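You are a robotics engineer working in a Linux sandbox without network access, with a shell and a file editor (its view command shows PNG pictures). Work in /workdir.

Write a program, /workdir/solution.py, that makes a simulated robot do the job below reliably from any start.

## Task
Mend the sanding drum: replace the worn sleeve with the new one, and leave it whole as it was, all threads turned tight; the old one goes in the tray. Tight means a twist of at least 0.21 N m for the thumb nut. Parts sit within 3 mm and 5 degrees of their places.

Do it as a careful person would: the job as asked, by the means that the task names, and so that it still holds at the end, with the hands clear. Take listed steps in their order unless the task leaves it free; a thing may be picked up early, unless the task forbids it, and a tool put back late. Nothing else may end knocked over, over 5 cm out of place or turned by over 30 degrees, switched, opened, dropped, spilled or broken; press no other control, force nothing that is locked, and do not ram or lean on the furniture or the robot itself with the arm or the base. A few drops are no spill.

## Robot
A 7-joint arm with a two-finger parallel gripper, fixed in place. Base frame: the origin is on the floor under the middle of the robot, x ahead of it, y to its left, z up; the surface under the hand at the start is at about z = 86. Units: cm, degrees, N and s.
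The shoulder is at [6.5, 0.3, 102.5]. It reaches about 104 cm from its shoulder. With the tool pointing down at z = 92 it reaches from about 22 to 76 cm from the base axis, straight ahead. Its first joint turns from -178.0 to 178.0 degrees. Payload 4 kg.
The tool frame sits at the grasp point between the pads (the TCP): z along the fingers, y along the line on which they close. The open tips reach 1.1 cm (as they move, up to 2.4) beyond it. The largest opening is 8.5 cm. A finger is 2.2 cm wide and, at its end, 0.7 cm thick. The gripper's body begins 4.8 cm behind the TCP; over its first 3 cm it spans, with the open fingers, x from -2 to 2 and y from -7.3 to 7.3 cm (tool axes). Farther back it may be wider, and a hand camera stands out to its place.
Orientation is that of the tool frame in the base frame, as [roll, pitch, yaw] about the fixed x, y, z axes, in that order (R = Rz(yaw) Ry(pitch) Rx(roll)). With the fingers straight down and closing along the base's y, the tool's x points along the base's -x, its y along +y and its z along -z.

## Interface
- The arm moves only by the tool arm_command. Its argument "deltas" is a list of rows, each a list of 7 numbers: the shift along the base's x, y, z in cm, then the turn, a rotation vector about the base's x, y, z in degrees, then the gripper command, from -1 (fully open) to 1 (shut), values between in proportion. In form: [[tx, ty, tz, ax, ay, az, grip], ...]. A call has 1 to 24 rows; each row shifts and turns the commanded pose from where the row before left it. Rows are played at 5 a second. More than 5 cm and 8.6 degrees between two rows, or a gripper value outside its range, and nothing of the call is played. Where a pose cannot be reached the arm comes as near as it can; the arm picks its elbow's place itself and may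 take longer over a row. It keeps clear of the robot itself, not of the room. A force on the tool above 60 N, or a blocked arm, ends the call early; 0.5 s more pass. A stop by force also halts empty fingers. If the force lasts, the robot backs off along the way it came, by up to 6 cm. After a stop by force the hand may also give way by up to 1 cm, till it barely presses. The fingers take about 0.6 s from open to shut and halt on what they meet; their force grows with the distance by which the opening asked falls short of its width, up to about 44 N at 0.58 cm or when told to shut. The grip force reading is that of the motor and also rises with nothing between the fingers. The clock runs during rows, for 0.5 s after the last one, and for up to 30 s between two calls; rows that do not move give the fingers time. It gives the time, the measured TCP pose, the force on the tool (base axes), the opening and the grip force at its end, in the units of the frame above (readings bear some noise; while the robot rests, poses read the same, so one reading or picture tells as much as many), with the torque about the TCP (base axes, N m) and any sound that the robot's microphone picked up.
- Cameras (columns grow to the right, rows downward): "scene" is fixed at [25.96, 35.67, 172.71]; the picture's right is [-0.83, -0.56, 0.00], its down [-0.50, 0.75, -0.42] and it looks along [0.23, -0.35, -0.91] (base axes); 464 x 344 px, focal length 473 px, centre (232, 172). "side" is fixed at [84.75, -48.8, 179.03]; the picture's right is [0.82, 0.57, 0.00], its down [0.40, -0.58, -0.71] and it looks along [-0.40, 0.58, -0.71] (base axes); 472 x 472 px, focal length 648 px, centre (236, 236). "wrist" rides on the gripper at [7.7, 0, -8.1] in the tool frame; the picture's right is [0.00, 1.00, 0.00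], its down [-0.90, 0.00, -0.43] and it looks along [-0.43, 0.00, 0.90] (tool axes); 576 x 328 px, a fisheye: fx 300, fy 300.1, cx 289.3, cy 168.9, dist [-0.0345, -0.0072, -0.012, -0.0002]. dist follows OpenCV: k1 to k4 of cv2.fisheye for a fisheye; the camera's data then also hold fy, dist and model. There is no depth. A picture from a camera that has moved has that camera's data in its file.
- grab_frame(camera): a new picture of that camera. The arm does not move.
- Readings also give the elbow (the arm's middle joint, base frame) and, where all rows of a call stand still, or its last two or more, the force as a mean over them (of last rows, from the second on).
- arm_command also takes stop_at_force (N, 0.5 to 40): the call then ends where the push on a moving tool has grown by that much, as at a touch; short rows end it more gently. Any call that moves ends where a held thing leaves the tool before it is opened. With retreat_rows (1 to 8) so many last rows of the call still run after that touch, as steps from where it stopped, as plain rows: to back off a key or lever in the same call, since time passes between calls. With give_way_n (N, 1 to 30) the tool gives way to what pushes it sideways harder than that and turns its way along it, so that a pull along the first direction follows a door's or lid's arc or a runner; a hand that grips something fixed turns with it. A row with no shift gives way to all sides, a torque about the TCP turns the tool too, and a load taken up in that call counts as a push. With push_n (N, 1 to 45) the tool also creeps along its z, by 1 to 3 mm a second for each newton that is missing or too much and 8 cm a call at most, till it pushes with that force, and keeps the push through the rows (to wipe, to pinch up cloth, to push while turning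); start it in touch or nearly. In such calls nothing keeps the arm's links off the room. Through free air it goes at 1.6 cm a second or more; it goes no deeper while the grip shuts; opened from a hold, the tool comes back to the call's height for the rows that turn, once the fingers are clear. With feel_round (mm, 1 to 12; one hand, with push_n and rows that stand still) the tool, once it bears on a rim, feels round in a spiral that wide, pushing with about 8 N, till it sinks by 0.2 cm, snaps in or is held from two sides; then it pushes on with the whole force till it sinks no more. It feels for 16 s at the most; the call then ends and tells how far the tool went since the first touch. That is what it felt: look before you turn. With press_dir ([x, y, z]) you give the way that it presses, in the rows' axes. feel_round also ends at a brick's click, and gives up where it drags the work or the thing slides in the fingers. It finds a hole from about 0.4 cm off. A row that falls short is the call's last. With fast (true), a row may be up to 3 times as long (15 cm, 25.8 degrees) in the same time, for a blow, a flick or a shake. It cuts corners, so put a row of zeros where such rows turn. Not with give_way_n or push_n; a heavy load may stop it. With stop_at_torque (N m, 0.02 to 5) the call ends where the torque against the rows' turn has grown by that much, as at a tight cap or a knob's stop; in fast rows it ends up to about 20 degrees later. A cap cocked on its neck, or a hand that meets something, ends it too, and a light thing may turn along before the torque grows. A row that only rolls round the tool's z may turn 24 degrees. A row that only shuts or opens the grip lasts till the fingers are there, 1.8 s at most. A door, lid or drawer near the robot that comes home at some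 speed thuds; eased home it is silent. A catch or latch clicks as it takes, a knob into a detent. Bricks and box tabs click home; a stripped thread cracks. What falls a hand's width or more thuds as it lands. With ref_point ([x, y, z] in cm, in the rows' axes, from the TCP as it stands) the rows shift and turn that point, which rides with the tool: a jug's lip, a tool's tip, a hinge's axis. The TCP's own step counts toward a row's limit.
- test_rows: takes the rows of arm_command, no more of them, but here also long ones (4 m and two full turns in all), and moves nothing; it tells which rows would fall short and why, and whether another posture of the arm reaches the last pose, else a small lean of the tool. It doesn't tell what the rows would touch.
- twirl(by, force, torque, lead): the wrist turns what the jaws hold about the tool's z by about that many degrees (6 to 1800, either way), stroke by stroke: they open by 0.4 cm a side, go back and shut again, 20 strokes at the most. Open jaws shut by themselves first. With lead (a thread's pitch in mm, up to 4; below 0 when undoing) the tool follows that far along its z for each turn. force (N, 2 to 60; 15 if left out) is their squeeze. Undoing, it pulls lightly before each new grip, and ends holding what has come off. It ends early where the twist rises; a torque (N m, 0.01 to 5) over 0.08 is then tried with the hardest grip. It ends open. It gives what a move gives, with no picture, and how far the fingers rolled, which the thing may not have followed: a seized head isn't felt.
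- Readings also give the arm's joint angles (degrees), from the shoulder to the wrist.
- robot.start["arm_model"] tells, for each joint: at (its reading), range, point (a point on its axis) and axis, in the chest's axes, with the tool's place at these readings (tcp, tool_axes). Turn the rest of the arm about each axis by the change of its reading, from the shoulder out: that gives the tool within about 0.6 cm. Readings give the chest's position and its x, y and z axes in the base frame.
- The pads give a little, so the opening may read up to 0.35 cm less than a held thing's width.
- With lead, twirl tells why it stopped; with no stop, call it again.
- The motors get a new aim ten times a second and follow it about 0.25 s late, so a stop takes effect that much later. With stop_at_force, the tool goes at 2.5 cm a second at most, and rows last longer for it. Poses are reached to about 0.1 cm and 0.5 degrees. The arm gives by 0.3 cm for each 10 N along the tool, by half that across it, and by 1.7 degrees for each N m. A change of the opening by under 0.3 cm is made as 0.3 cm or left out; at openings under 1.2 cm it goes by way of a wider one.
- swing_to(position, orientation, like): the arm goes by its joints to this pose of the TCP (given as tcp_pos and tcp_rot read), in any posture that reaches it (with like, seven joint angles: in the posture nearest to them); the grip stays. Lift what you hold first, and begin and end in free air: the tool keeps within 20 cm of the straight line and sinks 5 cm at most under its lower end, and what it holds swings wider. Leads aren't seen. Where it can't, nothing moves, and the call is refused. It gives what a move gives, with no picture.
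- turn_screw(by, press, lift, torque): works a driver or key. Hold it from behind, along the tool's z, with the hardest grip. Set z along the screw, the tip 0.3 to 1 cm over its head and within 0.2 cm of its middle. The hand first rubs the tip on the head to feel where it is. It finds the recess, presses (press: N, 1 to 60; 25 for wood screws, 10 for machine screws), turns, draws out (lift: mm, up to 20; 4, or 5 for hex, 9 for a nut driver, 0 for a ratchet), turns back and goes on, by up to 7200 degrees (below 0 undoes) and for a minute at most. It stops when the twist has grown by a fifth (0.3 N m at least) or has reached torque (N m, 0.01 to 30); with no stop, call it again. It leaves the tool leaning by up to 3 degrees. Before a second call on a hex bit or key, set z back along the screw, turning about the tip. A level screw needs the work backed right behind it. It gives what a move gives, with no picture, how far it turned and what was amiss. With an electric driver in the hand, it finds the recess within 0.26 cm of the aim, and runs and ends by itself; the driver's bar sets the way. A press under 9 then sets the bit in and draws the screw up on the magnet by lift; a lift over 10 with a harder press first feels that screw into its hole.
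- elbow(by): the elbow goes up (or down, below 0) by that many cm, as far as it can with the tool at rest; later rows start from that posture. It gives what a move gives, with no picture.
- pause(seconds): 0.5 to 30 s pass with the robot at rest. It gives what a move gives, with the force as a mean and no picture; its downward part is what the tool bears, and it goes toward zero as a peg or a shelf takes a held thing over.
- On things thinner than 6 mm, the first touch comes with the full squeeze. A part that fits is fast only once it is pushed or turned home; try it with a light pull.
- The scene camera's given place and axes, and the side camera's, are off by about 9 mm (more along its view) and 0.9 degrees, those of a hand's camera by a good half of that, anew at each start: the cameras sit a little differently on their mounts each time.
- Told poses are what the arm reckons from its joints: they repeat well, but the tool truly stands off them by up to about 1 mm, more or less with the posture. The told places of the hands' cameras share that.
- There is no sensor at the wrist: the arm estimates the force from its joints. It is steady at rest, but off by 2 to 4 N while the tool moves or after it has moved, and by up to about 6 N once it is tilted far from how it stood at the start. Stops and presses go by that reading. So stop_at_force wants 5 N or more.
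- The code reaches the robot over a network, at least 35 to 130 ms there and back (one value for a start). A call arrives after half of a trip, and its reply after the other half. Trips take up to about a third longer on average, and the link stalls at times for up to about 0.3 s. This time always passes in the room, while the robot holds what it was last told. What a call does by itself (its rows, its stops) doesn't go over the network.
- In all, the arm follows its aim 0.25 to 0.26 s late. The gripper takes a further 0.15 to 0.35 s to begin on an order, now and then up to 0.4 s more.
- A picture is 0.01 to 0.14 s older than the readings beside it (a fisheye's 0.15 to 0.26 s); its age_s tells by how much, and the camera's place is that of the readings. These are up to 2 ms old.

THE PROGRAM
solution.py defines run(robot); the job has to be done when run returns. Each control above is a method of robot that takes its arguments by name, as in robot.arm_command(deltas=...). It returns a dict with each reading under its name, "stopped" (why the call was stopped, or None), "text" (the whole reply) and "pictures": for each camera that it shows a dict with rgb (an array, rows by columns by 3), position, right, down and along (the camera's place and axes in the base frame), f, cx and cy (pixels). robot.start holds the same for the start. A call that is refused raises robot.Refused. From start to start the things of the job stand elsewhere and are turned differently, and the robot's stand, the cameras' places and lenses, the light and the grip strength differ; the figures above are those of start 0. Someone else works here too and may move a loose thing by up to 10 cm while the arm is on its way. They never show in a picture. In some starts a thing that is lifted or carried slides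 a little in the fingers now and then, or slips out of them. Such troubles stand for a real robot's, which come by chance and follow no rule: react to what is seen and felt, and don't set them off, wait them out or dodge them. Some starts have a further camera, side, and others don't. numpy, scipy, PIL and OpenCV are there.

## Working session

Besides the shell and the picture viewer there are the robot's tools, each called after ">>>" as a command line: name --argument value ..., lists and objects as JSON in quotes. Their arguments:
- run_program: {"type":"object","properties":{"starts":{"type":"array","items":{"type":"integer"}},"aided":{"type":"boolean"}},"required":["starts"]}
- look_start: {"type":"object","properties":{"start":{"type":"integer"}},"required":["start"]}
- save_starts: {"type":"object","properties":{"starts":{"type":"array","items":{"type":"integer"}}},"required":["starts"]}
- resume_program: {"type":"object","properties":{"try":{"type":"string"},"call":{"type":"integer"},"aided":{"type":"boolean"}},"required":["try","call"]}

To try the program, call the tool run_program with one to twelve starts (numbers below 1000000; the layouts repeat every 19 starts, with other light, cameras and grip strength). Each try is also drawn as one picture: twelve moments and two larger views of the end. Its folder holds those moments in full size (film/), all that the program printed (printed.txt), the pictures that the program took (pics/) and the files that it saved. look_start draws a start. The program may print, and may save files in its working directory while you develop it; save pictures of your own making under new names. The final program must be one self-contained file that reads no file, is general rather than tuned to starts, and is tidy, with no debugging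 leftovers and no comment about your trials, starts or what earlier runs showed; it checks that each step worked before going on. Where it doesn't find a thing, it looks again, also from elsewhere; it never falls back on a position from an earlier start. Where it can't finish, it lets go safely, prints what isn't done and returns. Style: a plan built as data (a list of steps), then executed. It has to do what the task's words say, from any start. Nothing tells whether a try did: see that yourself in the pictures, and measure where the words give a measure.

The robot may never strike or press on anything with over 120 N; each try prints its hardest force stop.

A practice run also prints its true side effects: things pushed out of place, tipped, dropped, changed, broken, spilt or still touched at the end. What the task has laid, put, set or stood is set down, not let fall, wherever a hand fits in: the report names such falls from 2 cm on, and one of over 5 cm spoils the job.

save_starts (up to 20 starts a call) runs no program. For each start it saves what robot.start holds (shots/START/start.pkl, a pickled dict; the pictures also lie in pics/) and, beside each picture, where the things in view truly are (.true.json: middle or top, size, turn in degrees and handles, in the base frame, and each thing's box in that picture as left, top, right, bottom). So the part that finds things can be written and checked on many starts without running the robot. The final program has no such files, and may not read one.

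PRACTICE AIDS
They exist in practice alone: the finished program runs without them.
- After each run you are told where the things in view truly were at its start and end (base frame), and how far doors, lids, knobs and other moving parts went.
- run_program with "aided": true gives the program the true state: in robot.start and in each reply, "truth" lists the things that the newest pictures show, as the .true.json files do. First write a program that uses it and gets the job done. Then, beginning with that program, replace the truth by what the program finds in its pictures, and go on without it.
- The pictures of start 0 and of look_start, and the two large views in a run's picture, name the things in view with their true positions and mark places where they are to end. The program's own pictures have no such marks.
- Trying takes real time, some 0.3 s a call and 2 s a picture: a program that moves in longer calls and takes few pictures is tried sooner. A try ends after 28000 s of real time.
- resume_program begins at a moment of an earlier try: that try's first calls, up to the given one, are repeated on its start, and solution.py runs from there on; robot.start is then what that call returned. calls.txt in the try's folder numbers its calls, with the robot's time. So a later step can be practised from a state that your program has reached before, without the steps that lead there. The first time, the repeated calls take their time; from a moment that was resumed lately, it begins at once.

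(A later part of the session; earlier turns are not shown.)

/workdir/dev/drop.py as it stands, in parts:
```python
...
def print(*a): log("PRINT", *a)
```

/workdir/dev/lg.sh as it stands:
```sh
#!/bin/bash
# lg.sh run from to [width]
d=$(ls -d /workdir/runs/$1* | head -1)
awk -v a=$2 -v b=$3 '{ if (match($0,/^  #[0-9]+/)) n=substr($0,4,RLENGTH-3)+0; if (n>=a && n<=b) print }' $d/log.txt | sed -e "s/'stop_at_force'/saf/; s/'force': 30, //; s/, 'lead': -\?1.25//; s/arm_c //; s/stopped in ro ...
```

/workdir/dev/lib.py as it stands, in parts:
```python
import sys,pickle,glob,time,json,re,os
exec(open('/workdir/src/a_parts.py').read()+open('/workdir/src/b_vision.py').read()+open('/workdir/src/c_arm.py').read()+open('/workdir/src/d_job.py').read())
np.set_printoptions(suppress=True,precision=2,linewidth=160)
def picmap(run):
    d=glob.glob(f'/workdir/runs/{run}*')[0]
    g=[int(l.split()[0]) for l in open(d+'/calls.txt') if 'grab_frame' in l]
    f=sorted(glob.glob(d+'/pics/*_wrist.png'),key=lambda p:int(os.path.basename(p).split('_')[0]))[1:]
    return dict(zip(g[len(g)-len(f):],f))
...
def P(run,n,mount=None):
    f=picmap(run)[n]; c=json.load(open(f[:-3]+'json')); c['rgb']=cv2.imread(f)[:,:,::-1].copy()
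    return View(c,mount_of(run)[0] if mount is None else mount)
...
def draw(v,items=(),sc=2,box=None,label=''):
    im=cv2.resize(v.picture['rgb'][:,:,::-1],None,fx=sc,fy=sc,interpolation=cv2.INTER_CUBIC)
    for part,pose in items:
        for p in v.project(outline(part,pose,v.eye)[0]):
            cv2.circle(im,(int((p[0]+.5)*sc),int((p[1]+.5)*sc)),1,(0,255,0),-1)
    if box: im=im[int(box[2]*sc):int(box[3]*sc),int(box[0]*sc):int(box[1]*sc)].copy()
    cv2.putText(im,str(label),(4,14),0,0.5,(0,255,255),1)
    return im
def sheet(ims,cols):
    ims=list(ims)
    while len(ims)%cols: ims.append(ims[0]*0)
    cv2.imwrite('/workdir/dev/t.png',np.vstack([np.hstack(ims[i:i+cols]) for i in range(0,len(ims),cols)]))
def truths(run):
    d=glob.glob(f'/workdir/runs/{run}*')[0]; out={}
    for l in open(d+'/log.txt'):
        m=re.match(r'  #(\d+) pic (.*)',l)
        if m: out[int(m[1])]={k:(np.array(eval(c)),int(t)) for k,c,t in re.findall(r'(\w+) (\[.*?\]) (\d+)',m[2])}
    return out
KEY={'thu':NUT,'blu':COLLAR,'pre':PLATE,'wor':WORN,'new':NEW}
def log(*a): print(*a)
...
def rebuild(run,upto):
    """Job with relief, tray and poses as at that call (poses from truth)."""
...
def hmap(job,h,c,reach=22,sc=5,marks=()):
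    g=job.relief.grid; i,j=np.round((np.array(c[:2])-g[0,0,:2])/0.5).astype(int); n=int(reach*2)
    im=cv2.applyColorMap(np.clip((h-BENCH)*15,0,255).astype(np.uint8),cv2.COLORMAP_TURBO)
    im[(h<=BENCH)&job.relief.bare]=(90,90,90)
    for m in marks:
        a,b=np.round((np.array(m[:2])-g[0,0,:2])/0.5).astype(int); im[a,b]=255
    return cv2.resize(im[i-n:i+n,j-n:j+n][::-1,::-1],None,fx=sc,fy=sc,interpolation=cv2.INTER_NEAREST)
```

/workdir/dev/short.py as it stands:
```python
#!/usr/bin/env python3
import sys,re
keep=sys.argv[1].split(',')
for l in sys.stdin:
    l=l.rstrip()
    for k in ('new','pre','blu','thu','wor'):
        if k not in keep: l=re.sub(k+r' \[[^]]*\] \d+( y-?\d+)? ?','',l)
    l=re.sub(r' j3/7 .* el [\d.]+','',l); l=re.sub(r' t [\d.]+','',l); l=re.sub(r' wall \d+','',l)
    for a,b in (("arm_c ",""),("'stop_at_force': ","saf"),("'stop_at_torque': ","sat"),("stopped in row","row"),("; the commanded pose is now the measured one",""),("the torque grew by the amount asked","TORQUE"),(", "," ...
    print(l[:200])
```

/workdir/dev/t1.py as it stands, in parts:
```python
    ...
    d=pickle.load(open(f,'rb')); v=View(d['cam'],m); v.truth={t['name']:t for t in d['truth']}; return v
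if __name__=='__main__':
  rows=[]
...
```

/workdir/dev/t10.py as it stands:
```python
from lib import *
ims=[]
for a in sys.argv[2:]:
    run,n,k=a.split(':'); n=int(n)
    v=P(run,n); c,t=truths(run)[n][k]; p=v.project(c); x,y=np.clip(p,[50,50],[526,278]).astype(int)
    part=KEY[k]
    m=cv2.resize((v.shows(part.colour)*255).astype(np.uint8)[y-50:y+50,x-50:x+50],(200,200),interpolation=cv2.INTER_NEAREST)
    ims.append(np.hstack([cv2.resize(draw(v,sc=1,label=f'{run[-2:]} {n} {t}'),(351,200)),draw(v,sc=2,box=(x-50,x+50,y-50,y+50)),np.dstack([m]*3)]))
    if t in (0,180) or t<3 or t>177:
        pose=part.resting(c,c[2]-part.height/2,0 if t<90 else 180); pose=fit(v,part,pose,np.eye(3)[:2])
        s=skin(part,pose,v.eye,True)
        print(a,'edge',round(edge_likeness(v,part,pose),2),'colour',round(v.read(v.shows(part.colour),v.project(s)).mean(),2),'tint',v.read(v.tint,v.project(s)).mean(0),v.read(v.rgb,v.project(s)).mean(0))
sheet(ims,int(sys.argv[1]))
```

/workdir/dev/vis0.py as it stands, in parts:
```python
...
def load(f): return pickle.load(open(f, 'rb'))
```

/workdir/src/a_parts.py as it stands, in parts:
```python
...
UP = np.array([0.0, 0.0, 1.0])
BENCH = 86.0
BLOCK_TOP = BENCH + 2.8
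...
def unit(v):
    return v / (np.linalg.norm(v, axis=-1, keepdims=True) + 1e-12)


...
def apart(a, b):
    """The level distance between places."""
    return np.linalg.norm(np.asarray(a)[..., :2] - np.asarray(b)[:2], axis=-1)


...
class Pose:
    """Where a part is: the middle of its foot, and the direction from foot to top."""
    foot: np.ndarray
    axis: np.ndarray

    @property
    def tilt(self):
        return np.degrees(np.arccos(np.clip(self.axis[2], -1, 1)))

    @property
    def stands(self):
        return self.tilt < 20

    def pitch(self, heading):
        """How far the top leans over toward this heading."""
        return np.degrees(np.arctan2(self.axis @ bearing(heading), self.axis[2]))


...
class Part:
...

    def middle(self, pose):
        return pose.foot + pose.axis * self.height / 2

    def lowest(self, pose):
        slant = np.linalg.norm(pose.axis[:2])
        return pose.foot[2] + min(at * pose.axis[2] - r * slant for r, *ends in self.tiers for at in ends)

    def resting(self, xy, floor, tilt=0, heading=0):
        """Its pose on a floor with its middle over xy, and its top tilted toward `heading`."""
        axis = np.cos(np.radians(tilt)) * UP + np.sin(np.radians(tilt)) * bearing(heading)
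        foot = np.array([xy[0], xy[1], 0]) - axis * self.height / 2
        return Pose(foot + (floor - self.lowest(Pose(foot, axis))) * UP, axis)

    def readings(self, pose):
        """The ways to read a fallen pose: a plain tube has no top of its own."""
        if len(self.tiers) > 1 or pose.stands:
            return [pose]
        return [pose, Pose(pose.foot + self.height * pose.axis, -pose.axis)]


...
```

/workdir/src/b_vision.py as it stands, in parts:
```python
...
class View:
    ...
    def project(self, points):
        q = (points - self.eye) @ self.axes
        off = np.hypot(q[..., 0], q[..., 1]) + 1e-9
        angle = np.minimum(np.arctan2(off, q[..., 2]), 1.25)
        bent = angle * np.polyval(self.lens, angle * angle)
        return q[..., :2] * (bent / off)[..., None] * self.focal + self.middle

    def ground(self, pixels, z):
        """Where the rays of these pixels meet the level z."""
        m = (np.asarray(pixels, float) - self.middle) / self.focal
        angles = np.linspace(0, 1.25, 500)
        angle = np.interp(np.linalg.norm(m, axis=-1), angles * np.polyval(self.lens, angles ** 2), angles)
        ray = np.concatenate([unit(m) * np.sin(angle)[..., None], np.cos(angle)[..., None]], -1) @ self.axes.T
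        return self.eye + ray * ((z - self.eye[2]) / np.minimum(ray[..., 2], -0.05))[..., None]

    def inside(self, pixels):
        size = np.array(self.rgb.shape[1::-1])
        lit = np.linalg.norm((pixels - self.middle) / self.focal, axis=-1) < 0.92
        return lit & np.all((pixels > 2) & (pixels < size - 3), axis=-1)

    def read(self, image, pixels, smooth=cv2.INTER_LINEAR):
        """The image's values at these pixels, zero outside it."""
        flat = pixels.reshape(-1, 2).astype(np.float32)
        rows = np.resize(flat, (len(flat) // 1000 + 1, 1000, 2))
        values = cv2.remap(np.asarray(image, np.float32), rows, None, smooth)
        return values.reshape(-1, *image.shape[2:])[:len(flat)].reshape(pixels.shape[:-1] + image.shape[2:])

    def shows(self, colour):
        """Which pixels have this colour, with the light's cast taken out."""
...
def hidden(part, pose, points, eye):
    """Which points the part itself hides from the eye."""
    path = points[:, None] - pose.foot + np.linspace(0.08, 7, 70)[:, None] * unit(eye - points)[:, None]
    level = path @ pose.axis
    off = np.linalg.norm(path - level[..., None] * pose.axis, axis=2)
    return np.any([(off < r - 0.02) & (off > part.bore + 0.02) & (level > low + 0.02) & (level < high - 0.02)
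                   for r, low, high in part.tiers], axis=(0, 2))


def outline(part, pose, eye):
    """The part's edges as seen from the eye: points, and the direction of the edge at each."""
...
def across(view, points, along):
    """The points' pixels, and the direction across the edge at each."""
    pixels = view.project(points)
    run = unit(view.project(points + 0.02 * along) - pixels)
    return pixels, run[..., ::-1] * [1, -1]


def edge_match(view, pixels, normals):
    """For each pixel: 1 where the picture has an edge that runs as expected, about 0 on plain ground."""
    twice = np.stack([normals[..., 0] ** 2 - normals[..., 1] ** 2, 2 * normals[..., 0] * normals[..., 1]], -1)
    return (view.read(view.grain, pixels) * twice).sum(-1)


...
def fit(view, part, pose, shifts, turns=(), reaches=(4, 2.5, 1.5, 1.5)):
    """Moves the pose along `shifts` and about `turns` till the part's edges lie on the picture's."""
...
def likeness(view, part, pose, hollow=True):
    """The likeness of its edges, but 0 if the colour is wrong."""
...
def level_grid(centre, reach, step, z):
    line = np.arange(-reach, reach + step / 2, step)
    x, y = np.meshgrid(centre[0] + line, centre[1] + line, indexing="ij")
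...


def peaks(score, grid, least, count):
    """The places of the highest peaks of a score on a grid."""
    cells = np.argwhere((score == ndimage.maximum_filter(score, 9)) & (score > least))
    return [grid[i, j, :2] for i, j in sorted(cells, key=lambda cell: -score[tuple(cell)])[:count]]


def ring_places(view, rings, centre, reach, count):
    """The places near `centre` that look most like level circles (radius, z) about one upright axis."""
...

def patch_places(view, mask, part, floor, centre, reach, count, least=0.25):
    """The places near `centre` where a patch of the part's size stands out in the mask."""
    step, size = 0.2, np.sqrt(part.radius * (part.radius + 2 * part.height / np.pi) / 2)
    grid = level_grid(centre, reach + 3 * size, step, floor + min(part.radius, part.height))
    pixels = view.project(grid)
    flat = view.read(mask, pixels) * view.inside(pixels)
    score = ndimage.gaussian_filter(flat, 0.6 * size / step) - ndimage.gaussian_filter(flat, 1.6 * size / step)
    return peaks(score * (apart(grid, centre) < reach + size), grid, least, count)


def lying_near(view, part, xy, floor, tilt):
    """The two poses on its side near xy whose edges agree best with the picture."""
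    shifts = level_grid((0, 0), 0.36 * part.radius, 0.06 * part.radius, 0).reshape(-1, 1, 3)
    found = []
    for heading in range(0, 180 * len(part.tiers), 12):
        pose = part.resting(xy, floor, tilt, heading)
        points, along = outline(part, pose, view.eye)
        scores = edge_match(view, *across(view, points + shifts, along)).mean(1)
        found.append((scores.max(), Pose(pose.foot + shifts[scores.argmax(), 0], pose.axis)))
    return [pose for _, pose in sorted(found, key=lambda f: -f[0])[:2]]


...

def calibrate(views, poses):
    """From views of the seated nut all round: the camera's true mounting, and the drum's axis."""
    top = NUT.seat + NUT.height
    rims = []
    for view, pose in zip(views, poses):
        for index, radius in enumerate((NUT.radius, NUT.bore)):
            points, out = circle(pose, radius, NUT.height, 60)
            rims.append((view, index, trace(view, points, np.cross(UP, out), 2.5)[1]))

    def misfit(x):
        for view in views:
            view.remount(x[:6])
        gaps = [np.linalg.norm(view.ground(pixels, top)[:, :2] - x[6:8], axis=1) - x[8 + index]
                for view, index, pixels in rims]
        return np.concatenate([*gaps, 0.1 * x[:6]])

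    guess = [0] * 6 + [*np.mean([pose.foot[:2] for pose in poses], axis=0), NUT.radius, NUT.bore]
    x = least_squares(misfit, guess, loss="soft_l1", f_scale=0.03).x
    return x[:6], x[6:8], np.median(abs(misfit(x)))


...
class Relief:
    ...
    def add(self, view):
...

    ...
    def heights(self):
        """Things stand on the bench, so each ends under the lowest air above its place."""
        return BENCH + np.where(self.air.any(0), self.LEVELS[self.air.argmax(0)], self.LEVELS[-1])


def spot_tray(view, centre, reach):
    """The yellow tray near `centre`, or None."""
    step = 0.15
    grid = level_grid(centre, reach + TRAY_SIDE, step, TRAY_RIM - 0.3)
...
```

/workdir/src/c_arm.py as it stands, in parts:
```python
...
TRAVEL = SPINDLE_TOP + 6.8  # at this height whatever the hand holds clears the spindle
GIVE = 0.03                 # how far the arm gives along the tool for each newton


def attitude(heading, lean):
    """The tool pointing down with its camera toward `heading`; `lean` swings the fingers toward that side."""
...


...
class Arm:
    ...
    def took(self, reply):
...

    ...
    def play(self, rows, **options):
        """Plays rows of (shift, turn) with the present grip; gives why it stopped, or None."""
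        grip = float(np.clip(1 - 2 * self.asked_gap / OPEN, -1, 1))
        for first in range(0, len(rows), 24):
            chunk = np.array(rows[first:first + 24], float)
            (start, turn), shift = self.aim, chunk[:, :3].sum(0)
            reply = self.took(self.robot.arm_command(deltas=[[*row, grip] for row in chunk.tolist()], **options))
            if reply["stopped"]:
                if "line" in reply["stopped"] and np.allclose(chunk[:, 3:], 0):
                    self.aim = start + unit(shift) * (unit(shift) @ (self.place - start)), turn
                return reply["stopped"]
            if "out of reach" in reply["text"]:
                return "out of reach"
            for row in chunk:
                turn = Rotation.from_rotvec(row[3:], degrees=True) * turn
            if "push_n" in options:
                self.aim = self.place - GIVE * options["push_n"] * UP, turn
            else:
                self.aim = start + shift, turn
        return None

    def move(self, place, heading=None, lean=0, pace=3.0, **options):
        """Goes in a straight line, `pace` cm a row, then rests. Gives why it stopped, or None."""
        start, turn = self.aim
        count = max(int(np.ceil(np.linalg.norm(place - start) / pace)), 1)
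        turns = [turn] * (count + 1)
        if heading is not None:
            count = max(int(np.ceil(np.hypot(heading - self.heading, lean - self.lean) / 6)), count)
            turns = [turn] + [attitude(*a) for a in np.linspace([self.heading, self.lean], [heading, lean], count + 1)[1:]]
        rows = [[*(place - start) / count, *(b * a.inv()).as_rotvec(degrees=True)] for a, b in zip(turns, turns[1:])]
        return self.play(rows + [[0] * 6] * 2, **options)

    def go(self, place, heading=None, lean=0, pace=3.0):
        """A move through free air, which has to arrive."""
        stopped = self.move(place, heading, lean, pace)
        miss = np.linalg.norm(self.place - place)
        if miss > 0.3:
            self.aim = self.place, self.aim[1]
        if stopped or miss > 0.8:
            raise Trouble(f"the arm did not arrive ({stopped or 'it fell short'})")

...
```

```bash
cd /workdir/dev && python3 t10.py 2 016_start4:94:thu 016_start4:98:thu 016_start4:123:thu 016_start4:140:thu 016_start4:156:thu 016_start2:263:pre 016_start2:260:pre 016_start0:633:pre; cd ..;  dev/lg.sh 016_start4 91 94 | dev/short.py thu | cut -c1-110
```

```text
016_start4:94:thu edge 0.09 colour 0.15 tint [-0.04 -0.06] [173.37 154.53 138.26]
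016_start4:98:thu edge 0.95 colour 0.9 tint [ 0.25 -0.59] [139.39  87.3   46.15]
016_start4:123:thu edge 0.9 colour 0.91 tint [ 0.27 -0.62] [153.58  94.4   46.52]
016_start4:140:thu edge 0.78 colour 0.81 tint [-0.09 -0.22] [222.44 209.14 171.13]
016_start4:156:thu edge 0.9 colour 0.96 tint [ 0.23 -0.57] [147.97  95.03  49.58]
 #91 pic thu [68.6,1.7,86.9] 0 y143 
sight thumb nut 22 0.93 (array([68.42, 1.75,86.95]),0,0)
 #92 [68.35,1.76,105.2] [9.7,-0.4,-12.3] F [-0.9,-0.6,1.8] Tz 0.13 gap 4.76 0.0
 #93 {saf: 12} [68.32,1.78,94.69] [9.7,-0.4,-12.3] F [-0.4,0.0,-0.1] Tz 0.2 gap 4.76 0.1
 #94 pic thu [68.6,1.7,86.9] 0 y143 
sight thumb nut 1.5 0 None
sight thumb nut 12 0.5 (array([58.22, 6.39,87.31]),44,159)
```

View /workdir/dev/t.png

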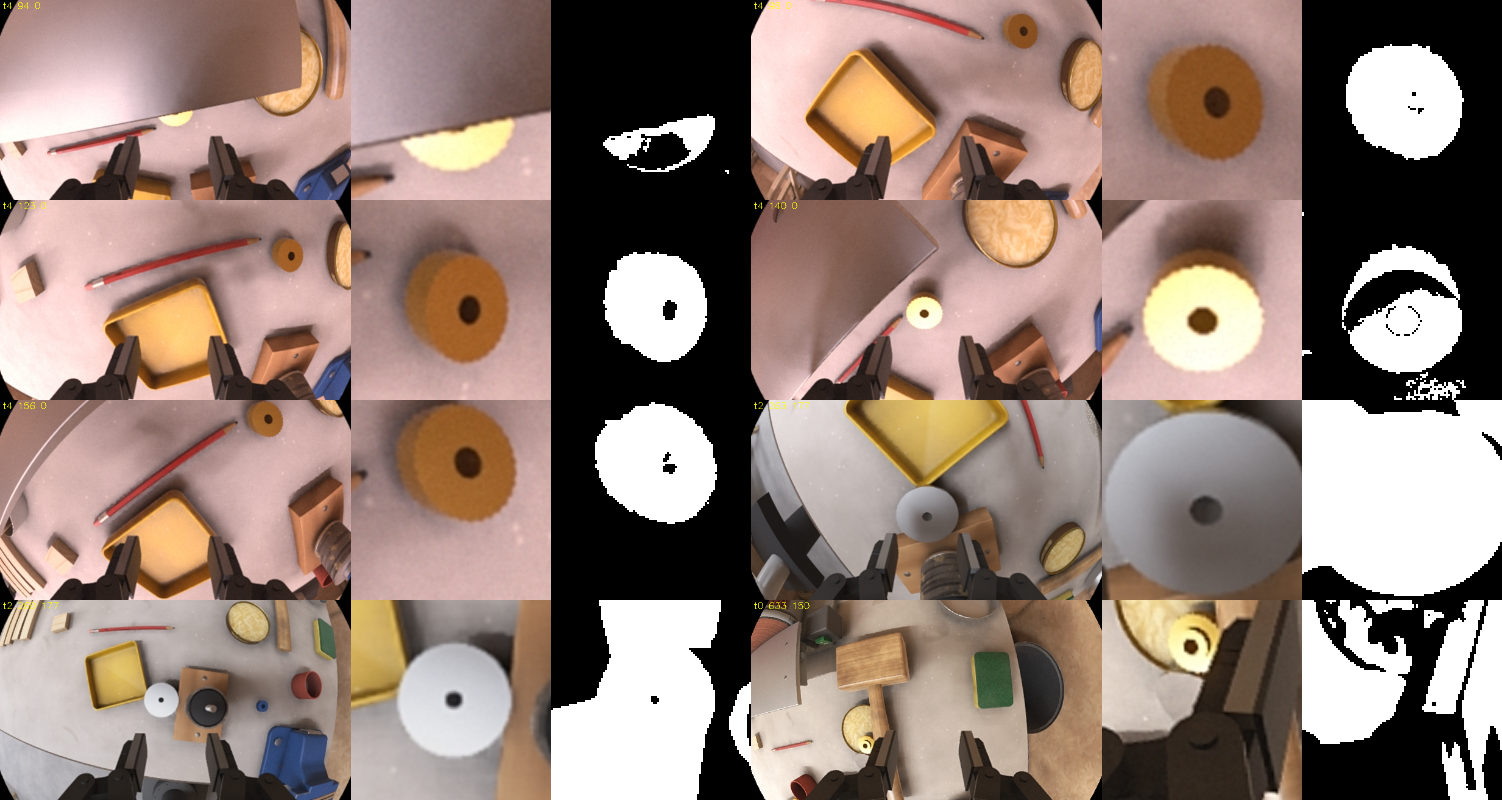

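```bash
cd /workdir/dev && cat > t11.py <<'E'
from lib import *
ims=[]
for run in sys.argv[1:]:
    n=[k for k in picmap(run)]
    # up to the first pick
    last=int([l for l in open(f'/workdir/runs/{run}/log.txt').read().split('> locate')[0].splitlines() if l.startswith('  #')][-1].split()[0][1:])
    job=rebuild(run,last); R=job.relief
    solid=~R.air; top=len(R.LEVELS)-solid[::-1].argmax(0)
    wary=BENCH+np.where(solid.any(0),np.append(R.LEVELS,17)[top],0)
    ims.append(np.vstack([hmap(job,R.heights(),job.axis,32,3),hmap(job,wary,job.axis,32,3)]))
sheet(ims,len(ims))
E
python3 t11.py 016_start4 016_start5 016_start0 016_start3
```

```text
(no output)
```

View /workdir/dev/t.png

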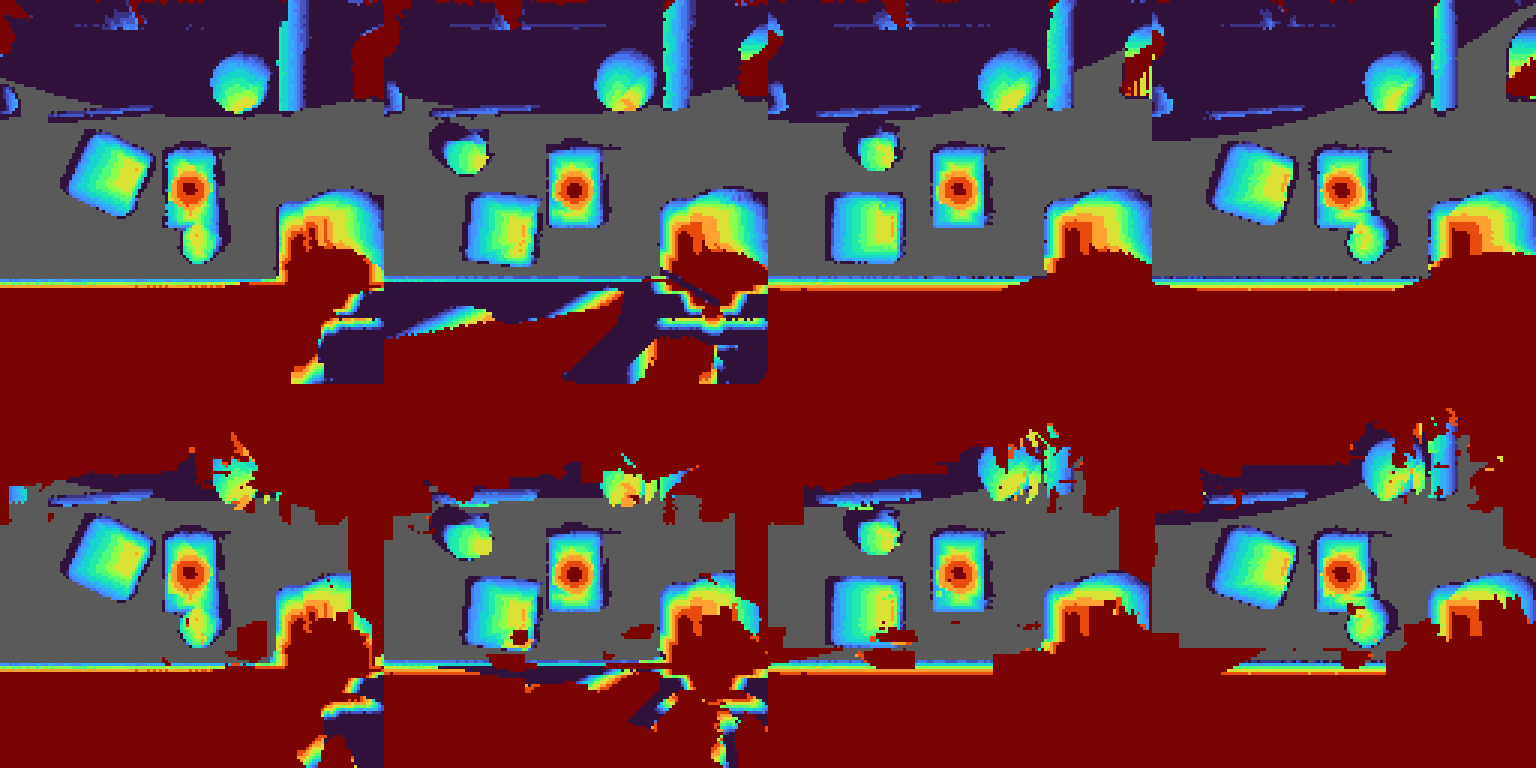

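```bash
cd /workdir && cp -r src old/src_016 && python3 - <<'E'
import re
def sub(path, old, new, count=1):
    s=open(path).read()
    assert s.count(old)>=1, (path, old[:60])
    open(path,'w').write(s.replace(old,new,count))
B='src/b_vision.py'
s=open(B).read()
a=s.index('def lying_near'); b=s.index('def calibrate')
s=s[:a]+'''def tilted_near(view, part, xy, floor, tilt):
    """The two poses at this tilt near xy whose edges agree best with the picture."""
    shifts = level_grid((0, 0), 0.36 * part.radius, 0.06 * part.radius, 0).reshape(-1, 1, 3)
    found = []
    for heading in range(0, 180 if part.plain and tilt == 90 else 360, 12):
        pose = part.resting(xy, floor, tilt, heading)
        points, along = outline(part, pose, view.eye)
        scores = edge_match(view, *across(view, points + shifts, along)).mean(1)
        found.append((scores.max(), Pose(pose.foot + shifts[scores.argmax(), 0], pose.axis)))
    return [pose for _, pose in sorted(found, key=lambda f: -f[0])[:2]]


def rests_near(view, part, floor, centre, reach, tilts):
    """The poses on this floor near `centre` that are most like the part at these tilts, as (score, pose)."""
    count = 6 if reach > 3 else 2
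    radius, low, high = max(part.tiers)
    flat = []
    for tilt in {0, 180} & set(tilts):
        rings = [(radius, floor + (part.height - low if tilt else high)), (part.bore, floor + part.height)]
        flat += [part.resting(xy, floor, tilt) for xy in ring_places(view, rings, centre, reach, count)]
    tilted = []
    for tilt in set(tilts) - {0, 180}:
        if part.colour == "steel":
            places = [part.middle(pose) for pose in flat if pose.stands][:count // 2]
        else:
            places = patch_places(view, part, floor, centre, reach, count // 2)
        tilted += [pose for xy in places for pose in tilted_near(view, part, xy, floor, tilt)]
    found = []
    for starts, turns, doubt in ((flat, [], 0), (tilted, [UP], 0.04)):
        poses = [fit(view, part, start, np.eye(3)[:2], turns, reaches=(2.5, 1.5, 1.5)) for start in starts]
        found += [(likeness(view, part, pose) - doubt, pose) for pose in poses]
    return found


def likeliest(found, least):
    return max((f for f in found if f[0] > least), key=lambda f: f[0], default=None)


def spot(view, part, floor, centre, reach, tilts=(0,)):
    """The part resting on this floor near `centre` at one of these tilts, as (score, pose), or None."""
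    return likeliest(rests_near(view, part, floor, centre, reach, tilts), 0.4)


def propped_near(view, part, centre, reach):
    """The poses near `centre` that are most like the part leaning on or lying on top of something."""
    starts = rests_near(view, part, BENCH, centre, reach, part.rests + part.leans)
    for floor in (BENCH + 1.4, BLOCK_TOP):
        starts += rests_near(view, part, floor, centre, reach, part.rests)
    found = []
    for _, start in sorted(starts, key=lambda f: -f[0])[:8]:
        pose = fit(view, part, start, np.eye(3), np.linalg.svd(start.axis[None])[2][1:], reaches=(4, 2.5, 1.5, 1.5))
        if BENCH - 0.05 * np.linalg.norm(view.eye - pose.foot) < part.lowest(pose) < BLOCK_TOP + 1.5:
            found.append((likeness(view, part, pose) - 0.08, pose))
    return found


'''+s[b:]
s=s.replace('''def patch_places(view, mask, part, floor, centre, reach, count, least=0.25):
    """The places near `centre` where a patch of the part's size stands out in the mask."""''','''def patch_places(view, part, floor, centre, reach, count):
    """The places near `centre` where a patch of the part's colour and size stands out."""''')
s=s.replace("flat = view.read(mask, pixels) * view.inside(pixels)","flat = view.read(view.shows(part.colour), pixels) * view.inside(pixels)")
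s=s.replace("grid, least, count)\n\n\ndef tilted","grid, 0.25, count)\n\n\ndef tilted")
s=s.replace('''        return BENCH + np.where(self.air.any(0), self.LEVELS[self.air.argmax(0)], self.LEVELS[-1])
''','''        return BENCH + np.where(self.air.any(0), self.LEVELS[self.air.argmax(0)], self.LEVELS[-1])

    def overhung(self):
        """Where something may hang over the bench, since no ray has passed through the air up there."""
        return (np.maximum.accumulate(self.air) & ~self.air)[(self.LEVELS > 7) & (self.LEVELS < 15)].any(0)
''')
open(B,'w').write(s)
A='src/a_parts.py'
sub(A,'''    def middle(self, pose):''','''    @property
    def plain(self):
        """Whether it is a plain tube, which has no top of its own."""
        return len(self.tiers) == 1

    @property
    def leans(self):
        """Some tilts at which it may lean on something."""
        return (25, 55) if self.plain else (20, 40, 65, 115, 140, 160)

    def middle(self, pose):''')
sub(A,'''        """The ways to read a fallen pose: a plain tube has no top of its own."""
        if len(self.tiers) > 1 or pose.stands:
            return [pose]
        return [pose, Pose(pose.foot + self.height * pose.axis, -pose.axis)]
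''','''        """The ways to read a pose, since a plain tube may be taken either way up."""
        ways = [pose, Pose(pose.foot + self.height * pose.axis, -pose.axis)] if self.plain else [pose]
        return [way for way in ways if way.stands] or ways
''')
E
cd dev && cat > t12.py <<'E'
from lib import *
from multiprocessing import Pool
def cases():
    out=[]
    for d in sorted(glob.glob('/workdir/runs/016_start*'))+['/workdir/runs/015_start0','/workdir/runs/015_start10']:
        run=os.path.basename(d); L=open(d+'/log.txt').read().splitlines(); T=truths(run); n=None; seen=set(); per={}
        for l in L:
            m=re.match(r'  #(\d+) pic',l)
            if m: n=int(m[1])
            m=re.match(r'sight (\w\w\w)\w* \w+ (\S+) ',l)
            if m and n not in seen and m[1] in T[n]:
                seen.add(n); c,t=T[n][m[1]]; key=(m[1],*c,m[2])
                per[key]=per.get(key,0)+1
                if per[key]<=(3 if m[2]=='22' else 2): out.append((run,n,m[1],float(m[2]),c,t))
    return out
def one(a):
    run,n,k,reach,c,t=a; part=KEY[k]; v=P(run,n); t0=time.time()
    if reach<2 and apart(c,v.eye)<12 and c[2]>80: xy=c[:2]+[0.3,-0.2]
    else: xy=v.ground([289,169],BENCH)[:2]; reach=22 if reach>2 else 12
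    r=likeliest(rests_near(v,part,BENCH,xy,reach,part.rests),0.3); p=likeliest(propped_near(v,part,xy,reach),0.3)
    f=lambda s: '-' if not s else f"{s[0]:.2f} d{apart(part.middle(s[1]),c):.1f} dz{part.middle(s[1])[2]-c[2]:.1f} t{s[1].tilt:.0f}"
    vis=v.inside(v.project(c)) and c[2]>80 and apart(c,xy)<reach+1
    return (run[2:].replace('_start',':'),n,k,reach,'z%.1f t%d'%(c[2],t),'vis' if vis else 'OUT',f(r),'|',f(p),round(time.time()-t0,1))
if __name__=='__main__':
    C=cases(); print(len(C))
    with Pool(os.cpu_count()) as pool: R=pool.map(one,C)
    pickle.dump(R,open('t12.pkl','wb'))
E
nproc; time OMP_NUM_THREADS=1 OPENBLAS_NUM_THREADS=1 python3 t12.py
```

```text
2Traceback (most recent call last):
  File "/workdir/dev/t12.py", line 25, in <module>
    C=cases(); print(len(C))
  File "/workdir/dev/t12.py", line 11, in cases
    if m and n not in seen and m[1] in T[n]:
                                       ~^^^
KeyError: 156

real	0m0.817s
user	0m0.680s
sys	0m0.110s
```

```bash
cd /workdir/dev && sed -i 's/m\[1\] in T\[n\]:/m[1] in T.get(n,{}):/' t12.py && time OMP_NUM_THREADS=1 OPENBLAS_NUM_THREADS=1 timeout 570 python3 t12.py && python3 -c "
import pickle
R=pickle.load(open('t12.pkl','rb'))
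import re
for r in R:
    good=lambda s: s!='-' and float(s.split()[0])>0.6 and float(s.split()[1][1:])<0.5
    if r[5]=='vis' and good(r[6]) and (r[8]=='-' or float(r[8].split()[0])<float(r[6].split()[0])): continue
    if r[5]=='OUT' and all(s=='-' or float(s.split()[0])<0.45 for s in (r[6],r[8])): continue
    print(*r)
print(len(R))"
```

```text
174
real	9m30.013s
user	0m0.550s
sys	0m0.055s
```

```bash
cd /workdir/dev && cat > t13.py <<'E'
from t12 import *
import cProfile,pstats
C=cases()
c=[x for x in C if x[2]=='thu' and x[3]==22][0]
cProfile.run('print(one(c))','p.out'); pstats.Stats('p.out').sort_stats('cumtime').print_stats(14)
E
OMP_NUM_THREADS=1 OPENBLAS_NUM_THREADS=1 python3 t13.py | cut -c1-130 | tail -24; ps aux | grep -c "t12.py"
```

```text
Fri Dec 25 13:37:35 2026    p.out

         5306980 function calls (5303080 primitive calls) in 25.058 seconds

   Ordered by: cumulative time
   List reduced from 455 to 14 due to restriction <14>

   ncalls  tottime  percall  cumtime  percall filename:lineno(function)
        1    0.000    0.000   25.058   25.058 {built-in method builtins.exec}
        1    0.001    0.001   25.057   25.057 <string>:1(<module>)
        1    0.000    0.000   25.057   25.057 /workdir/dev/t12.py:16(one)
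        4    0.016    0.004   24.384    6.096 <string>:411(rests_near)
        1    0.000    0.000   21.403   21.403 <string>:442(propped_near)
       42    0.543    0.013   13.618    0.324 <string>:399(tilted_near)
     1779    0.679    0.000    7.149    0.004 <string>:266(across)
    18378    5.981    0.000    7.079    0.000 <string>:187(project)
      140    0.019    0.000    6.708    0.048 <string>:295(fit)
     1779    0.247    0.000    5.973    0.003 <string>:243(outline)


1
```

```bash
cd /workdir && python3 - <<'E'
def sub(path, old, new, count=1):
    s=open(path).read()
    assert s.count(old)>=1, (path, old[:60])
    open(path,'w').write(s.replace(old,new,count))
B='src/b_vision.py'
sub(B,"0.36 * part.radius, 0.06 * part.radius, 0)","0.35 * part.radius, 0.07 * part.radius, 0)")
sub(B,"else 360, 12):","else 360, 15):")
sub(B,"scores = edge_match(view, *across(view, points + shifts, along)).mean(1)","""pixels, normals = across(view, points[::2], along[::2])
        steps = view.project(pose.foot + shifts) - view.project(pose.foot)
        scores = edge_match(view, pixels + steps, normals).mean(1)""")
sub(B,'''    """The two poses at this tilt near xy whose edges agree best with the picture."""''','''    """The two poses at this tilt near xy whose edges agree best with the picture, as (match, pose)."""''')
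sub(B,"    return [pose for _, pose in sorted(found, key=lambda f: -f[0])[:2]]","    return sorted(found, key=lambda f: -f[0])[:2]")
sub(B,'''        tilted += [pose for xy in places for pose in tilted_near(view, part, xy, floor, tilt)]
''','''        tilted += [found for xy in places for found in tilted_near(view, part, xy, floor, tilt)]
    tilted = [pose for _, pose in sorted(tilted, key=lambda f: -f[0])[:2 * count]]
''')
sub(B,"np.linspace(0.08, 7, 70)[:, None]","np.arange(0.08, 2 * part.radius + part.height / 2, 0.1)[:, None]")
sub(B,'''    for floor in (BENCH + 1.4, BLOCK_TOP):
        starts += rests_near(view, part, floor, centre, reach, part.rests)
    found = []
    for _, start in sorted(starts, key=lambda f: -f[0])[:8]:''','''    for floor in (BENCH + 1.4, BLOCK_TOP):
        starts += rests_near(view, part, floor, centre, reach, {0, 180} & set(part.rests))
    found = []
    for _, start in sorted(starts, key=lambda f: -f[0])[:6]:''')
E
cd dev; OMP_NUM_THREADS=1 OPENBLAS_NUM_THREADS=1 python3 t13.py | cut -c1-130 | grep -v "^$" | head -18
cat > t12b.py <<'E'
import pickle
R=pickle.load(open('t12.pkl','rb'))
for r in R:
    good=lambda s: s!='-' and float(s.split()[0])>0.6 and float(s.split()[1][1:])<0.5
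    if r[5]=='vis' and good(r[6]) and (r[8]=='-' or float(r[8].split()[0])<float(r[6].split()[0])): continue
    if r[5]=='OUT' and all(s=='-' or float(s.split()[0])<0.5 for s in (r[6],r[8])): continue
    print(*r[:-1])
print(len(R))
E
(OMP_NUM_THREADS=1 OPENBLAS_NUM_THREADS=1 python3 t12.py > t12.log 2>&1 &)
```

```text
('6:0', 116, 'thu', 22, 'z86.9 t0', 'vis', '0.84 d0.1 dz0.0 t0', '|', '0.79 d0.2 dz-0.2 t2', 12.1)
Fri Dec 25 13:38:12 2026    p.out
         2968267 function calls (2966036 primitive calls) in 12.195 seconds
   Ordered by: cumulative time
   List reduced from 456 to 14 due to restriction <14>
   ncalls  tottime  percall  cumtime  percall filename:lineno(function)
        1    0.000    0.000   12.195   12.195 {built-in method builtins.exec}
        1    0.000    0.000   12.195   12.195 <string>:1(<module>)
        1    0.000    0.000   12.194   12.194 /workdir/dev/t12.py:16(one)
        4    0.014    0.004   11.392    2.848 <string>:413(rests_near)
        1    0.000    0.000    8.796    8.796 <string>:445(propped_near)
       78    0.014    0.000    4.633    0.059 <string>:295(fit)
        8    0.161    0.020    3.750    0.469 <string>:369(ring_places)
      999    0.145    0.000    3.045    0.003 <string>:243(outline)
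```

```bash
cd /workdir && python3 - <<'E'
def sub(path, old, new, count=1):
    s=open(path).read()
    assert s.count(old)>=1, (path, old[:60])
    open(path,'w').write(s.replace(old,new,count))
C='src/c_arm.py'
sub(C,'''GIVE = 0.03                 # how far the arm gives along the tool for each newton
''','''GIVE = 0.03                 # how far the arm gives along the tool for each newton
ELBOW_LOW = BENCH + 38      # an elbow below this is raised, to keep the upper arm off tall things
''')
sub(C,'''self.aim = start + unit(shift) * (unit(shift) @ (self.place - start)), turn
''','''self.aim = start + unit(shift) * (unit(shift) @ (self.place - start)), self.turn
''')
sub(C,'''            if "push_n" in options:
''','''            if (turn * self.turn.inv()).magnitude() > np.radians(2):
                turn = self.turn
            if "push_n" in options:
''')
s=open(C).read()
a=s.index('        count = max(int(np.ceil(np.linalg.norm(place - start) / pace)), 1)'); b=s.index('    def go(self')
s=s[:a]+'''        here = np.array([self.heading, self.lean])
        there = here if heading is None else np.array([heading, lean])
        skew = (turn * attitude(*here).inv()).as_rotvec(degrees=True)
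        lengths = np.linalg.norm(place - start) / pace, np.linalg.norm(there - here) / 6, np.linalg.norm(skew) / 2
        shares = np.linspace(0, 1, int(max(lengths)) + 2)
        turns = [turn if heading is None else
                 Rotation.from_rotvec((1 - share) * skew, degrees=True) * attitude(*here + share * (there - here))
                 for share in shares]
        rows = [[*(place - start) * shares[1], *(b * a.inv()).as_rotvec(degrees=True)]
                for a, b in zip(turns, turns[1:])]
        return self.play(rows + [[0] * 6] * 2, **options)

    def glide(self, place, heading, lean):
        """A long move. Where the hand leans far the elbow sinks, so it goes in legs and raises it between them."""
        here, there = np.array([*self.aim[0], self.heading, self.lean]), np.array([*place, heading, lean])
        legs = 1 if max(lean, self.lean) < 30 else int(max(abs(there - here) / [8, 8, 8, 25, 15])) + 1
        for pose in np.linspace(here, there, legs + 1)[1:]:
            stopped = self.move(pose[:3], *pose[3:])
            if stopped:
                return stopped
            if self.reply["elbow"][2] < ELBOW_LOW:
                self.took(self.robot.elbow(by=20))
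        return None

'''+s[b:]
open(C,'w').write(s)
E
grep -h "^sight .* 1.5 " runs/015*/log.txt | awk '{print $2,$3,$5}' | sort | awk '{k=$1" "$2; a[k]=a[k]" "$3} END{for(k in a) print k":"a[k]}'; sleep 420; cat dev/t12.log
```

```text
thumb nut: 0.69 0.71 0.78 0.79 0.8 0.81 0.82 0.82 0.83 0.83 0.84 0.85 0.86 0.86 0.87 0.87 0.87 0.88 0.92
blue collar: 0.83 0.83 0.84 0.85 0.85 0.86 0.86 0.86 0.86 0.86 0.87 0.87 0.89 0.9 0.91 0.91 0.92 0.93
new sleeve: 0.92 0.92 0.93 0.93 0.94 0.95 0.95 0.95
pressure plate: 0.52 0.54 0.56 0.57 0.58 0.58 0.58 0.59 0.59 0.6 0.6 0.6 0.61 0.62 0.64 0.64
174
```

```bash
cd /workdir/dev; for i in $(seq 50); do pgrep -f "python3 t12.py" >/dev/null || break; sleep 10; done; python3 t12b.py
```

```text
6:0 119 thu 1.5 z86.9 t0 vis - | -
6:0 126 thu 22 z86.9 t0 vis 0.81 d0.2 dz0.0 t0 | 0.83 d0.4 dz-0.4 t17
6:0 324 thu 1.5 z88.7 t180 vis 0.62 d0.9 dz-1.4 t44 | 0.57 d0.1 dz0.1 t180
6:0 326 thu 1.5 z88.7 t180 vis 0.57 d0.9 dz-1.4 t44 | 0.53 d0.2 dz-0.8 t25
6:0 405 blu 22 z86.5 t180 vis 0.41 d20.6 dz0.6 t90 | 0.39 d8.3 dz3.0 t99
6:0 410 blu 1.5 z86.5 t180 vis - | -
6:0 413 blu 22 z86.5 t180 vis 0.49 d0.1 dz0.0 t0 | 0.48 d0.8 dz-1.5 t2
6:0 416 blu 1.5 z86.5 t180 vis - | -
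6:0 571 pre 22 z87.2 t150 vis 0.68 d0.2 dz-0.5 t180 | 0.89 d0.1 dz0.0 t151
6:0 574 pre 1.5 z87.2 t150 vis - | 0.45 d0.1 dz-0.1 t144
6:0 578 pre 12 z87.2 t150 vis - | -
6:0 581 pre 22 z87.2 t150 vis 0.78 d0.1 dz-0.5 t180 | 0.90 d0.1 dz0.0 t150
6:0 591 pre 22 z87.2 t150 vis 0.76 d0.0 dz-0.5 t180 | 0.90 d0.1 dz0.5 t153
6:1 91 thu 1.5 z86.9 t180 vis - | -
6:1 154 blu 22 z86.5 t0 vis 0.83 d0.2 dz0.0 t0 | 0.83 d0.1 dz-0.9 t10
6:1 229 new 1.5 z88.7 t90 vis 0.52 d0.2 dz0.0 t90 | 0.87 d0.1 dz0.1 t91
6:2 96 thu 22 z1.6 t90 OUT 0.31 d59.1 dz86.0 t90 | 0.50 d60.1 dz89.3 t114
6:2 98 thu 22 z1.6 t90 OUT 0.53 d66.1 dz86.0 t90 | 0.41 d58.6 dz89.6 t27
6:2 260 pre 22 z88.4 t177 vis 0.88 d0.1 dz-1.8 t180 | 0.89 d0.1 dz0.2 t177
6:2 263 pre 1.5 z88.4 t177 vis - | 0.84 d0.1 dz0.1 t177
6:2 266 pre 22 z88.4 t177 vis 0.79 d0.5 dz-1.8 t180 | 0.84 d9.4 dz1.3 t133
6:2 269 pre 1.5 z88.4 t177 vis - | 0.80 d0.1 dz0.1 t177
6:2 272 pre 22 z88.4 t177 vis 0.65 d1.1 dz-1.8 t180 | 0.62 d0.1 dz0.0 t175
6:3 281 blu 22 z87.0 t90 vis 0.36 d0.6 dz-0.5 t0 | -
6:3 383 pre 22 z89.4 t0 vis 0.78 d0.1 dz-2.8 t180 | 0.88 d0.2 dz-0.7 t176
6:3 387 pre 1.5 z89.4 t0 vis - | 0.61 d0.1 dz0.0 t0
6:3 391 pre 22 z89.4 t0 vis 0.57 d2.9 dz-2.8 t180 | 0.54 d3.8 dz0.0 t171
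6:3 407 pre 1.5 z89.4 t0 vis - | 0.37 d0.1 dz-1.3 t11
6:3 410 pre 22 z89.4 t0 vis 0.59 d6.3 dz-2.8 t180 | 0.89 d0.2 dz-0.4 t175
6:3 452 thu 1.5 z86.9 t0 vis 0.83 d0.0 dz0.0 t0 | 0.84 d0.3 dz-0.2 t15
6:3 474 thu 1.5 z86.9 t0 vis 0.81 d0.1 dz0.0 t0 | 0.83 d0.7 dz-0.7 t25
6:3 494 thu 1.5 z86.9 t0 vis 0.84 d0.1 dz0.0 t0 | 0.85 d0.7 dz-0.6 t25
6:3 512 thu 1.5 z86.9 t0 vis 0.85 d0.1 dz0.0 t0 | 0.85 d0.7 dz-0.6 t21
6:3 623 thu 1.5 z87.6 t90 vis 0.60 d0.1 dz-0.0 t90 | 0.53 d0.1 dz-0.1 t91
6:3 627 thu 1.5 z87.6 t90 vis 0.58 d0.1 dz-0.0 t90 | 0.54 d0.1 dz-0.1 t91
6:4 94 thu 1.5 z86.9 t0 vis - | -
6:4 173 thu 22 z86.9 t0 OUT 0.32 d41.9 dz0.4 t44 | 0.81 d0.3 dz-0.3 t2
6:4 269 blu 22 z86.5 t180 OUT 0.38 d1.3 dz0.0 t0 | 0.86 d1.6 dz1.3 t41
6:4 301 new 22 z88.7 t90 vis 0.67 d0.3 dz0.0 t90 | 0.67 d0.4 dz0.7 t59
6:4 391 pre 22 z87.3 t147 vis 0.68 d0.6 dz-0.6 t180 | 0.82 d0.2 dz0.3 t148
6:4 394 pre 1.5 z87.3 t147 vis 0.61 d0.2 dz-0.6 t180 | 0.90 d0.1 dz0.1 t145
6:4 445 pre 1.5 z86.6 t0 vis 0.58 d0.1 dz0.1 t0 | 0.49 d0.1 dz0.1 t1
6:5 101 thu 1.5 z86.9 t0 vis 0.81 d0.1 dz0.0 t0 | 0.81 d0.5 dz-0.4 t18
6:5 232 thu 22 z86.9 t0 OUT 0.51 d44.7 dz0.4 t44 | 0.56 d44.2 dz1.5 t33
6:5 235 thu 12 z86.9 t0 OUT 0.31 d45.6 dz0.4 t44 | 0.60 d45.1 dz3.0 t65
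6:5 357 blu 1.5 z86.5 t180 vis 0.83 d0.1 dz0.0 t0 | 0.83 d0.4 dz-0.5 t18
6:5 456 pre 22 z89.4 t0 vis 0.50 d0.2 dz-2.8 t180 | 0.87 d0.1 dz-0.8 t174
6:5 459 pre 1.5 z89.4 t0 vis - | 0.58 d0.1 dz-0.0 t0
6:5 462 pre 22 z89.4 t0 vis 0.51 d1.8 dz-2.8 t0 | 0.78 d0.7 dz-1.0 t115
6:5 465 pre 1.5 z89.4 t0 vis - | 0.68 d0.7 dz-1.8 t140
6:5 475 pre 1.5 z88.4 t45 vis 0.36 d0.5 dz-1.8 t0 | 0.69 d0.1 dz-0.1 t45
6:5 486 pre 1.5 z88.4 t45 vis 0.32 d1.1 dz-1.8 t180 | 0.73 d0.1 dz-0.1 t45
6:5 489 pre 22 z88.4 t45 vis 0.46 d9.8 dz-1.8 t180 | 0.60 d10.1 dz1.0 t126
6:5 517 pre 1.5 z86.6 t0 vis 0.63 d0.1 dz0.1 t0 | 0.70 d0.6 dz0.3 t148
6:5 537 pre 1.5 z86.6 t0 vis 0.63 d0.0 dz0.1 t180 | 0.64 d0.7 dz1.0 t140
6:5 562 blu 1.5 z86.5 t0 vis 0.82 d0.1 dz0.0 t0 | 0.83 d0.4 dz-0.6 t18
5:0 93 thu 1.5 z86.9 t0 vis 0.78 d0.1 dz0.0 t0 | 0.82 d0.3 dz-0.2 t11
5:0 147 pre 1.5 z86.6 t0 vis 0.59 d0.0 dz0.1 t0 | 0.51 d0.2 dz0.5 t170
5:0 201 pre 1.5 z86.6 t0 vis 0.59 d0.1 dz0.1 t0 | 0.51 d0.3 dz0.6 t163
5:0 253 thu 1.5 z86.9 t0 vis 0.79 d0.1 dz0.0 t0 | 0.81 d0.3 dz-0.2 t10
5:0 286 thu 22 z87.8 t120 vis 0.56 d0.4 dz-0.5 t44 | 0.70 d15.6 dz-1.1 t117
5:10 143 pre 1.5 z86.6 t0 vis 0.56 d0.1 dz0.1 t0 | 0.51 d0.2 dz0.3 t168
5:10 197 pre 1.5 z86.6 t0 vis 0.58 d0.1 dz0.1 t0 | 0.51 d0.3 dz-0.2 t1
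5:10 257 thu 22 z86.9 t180 vis 0.31 d14.5 dz0.4 t44 | 0.33 d14.2 dz1.1 t33
5:10 259 thu 22 z86.9 t180 vis 0.61 d0.2 dz0.4 t44 | 0.74 d0.9 dz-1.6 t27
174
```

```bash
cd /workdir/dev && cat > t14.py <<'E'
from lib import *
ims=[]
for a in sys.argv[2:]:
    run,n,k=a.split(':'); n=int(n)
    v=P(run,n); c,t=truths(run)[n][k]; p=v.project(c); part=KEY[k]
    h=int(np.clip(300*part.radius*1.5/np.linalg.norm(v.eye-c),20,150)); x,y=np.clip(p,[h,h],[576-h,328-h]).astype(int)
    ims.append(cv2.resize(draw(v,sc=4,box=(x-h,x+h,y-h,y+h)),(250,250),interpolation=cv2.INTER_AREA)); cv2.putText(ims[-1],f'{run[-2:]} {n} t{t}',(4,18),0,0.6,(0,255,255),2)
sheet(ims,int(sys.argv[1]))
E
python3 t14.py 6 016_start5:537:pre 016_start5:517:pre 015_start0:147:pre 015_start10:143:pre 016_start3:383:pre 016_start3:387:pre 016_start5:465:pre 016_start2:269:pre 016_start4:394:pre 015_start0:286:thu 015_start10:259:thu 016_start3:623:thu
```

```text
(no output)
```

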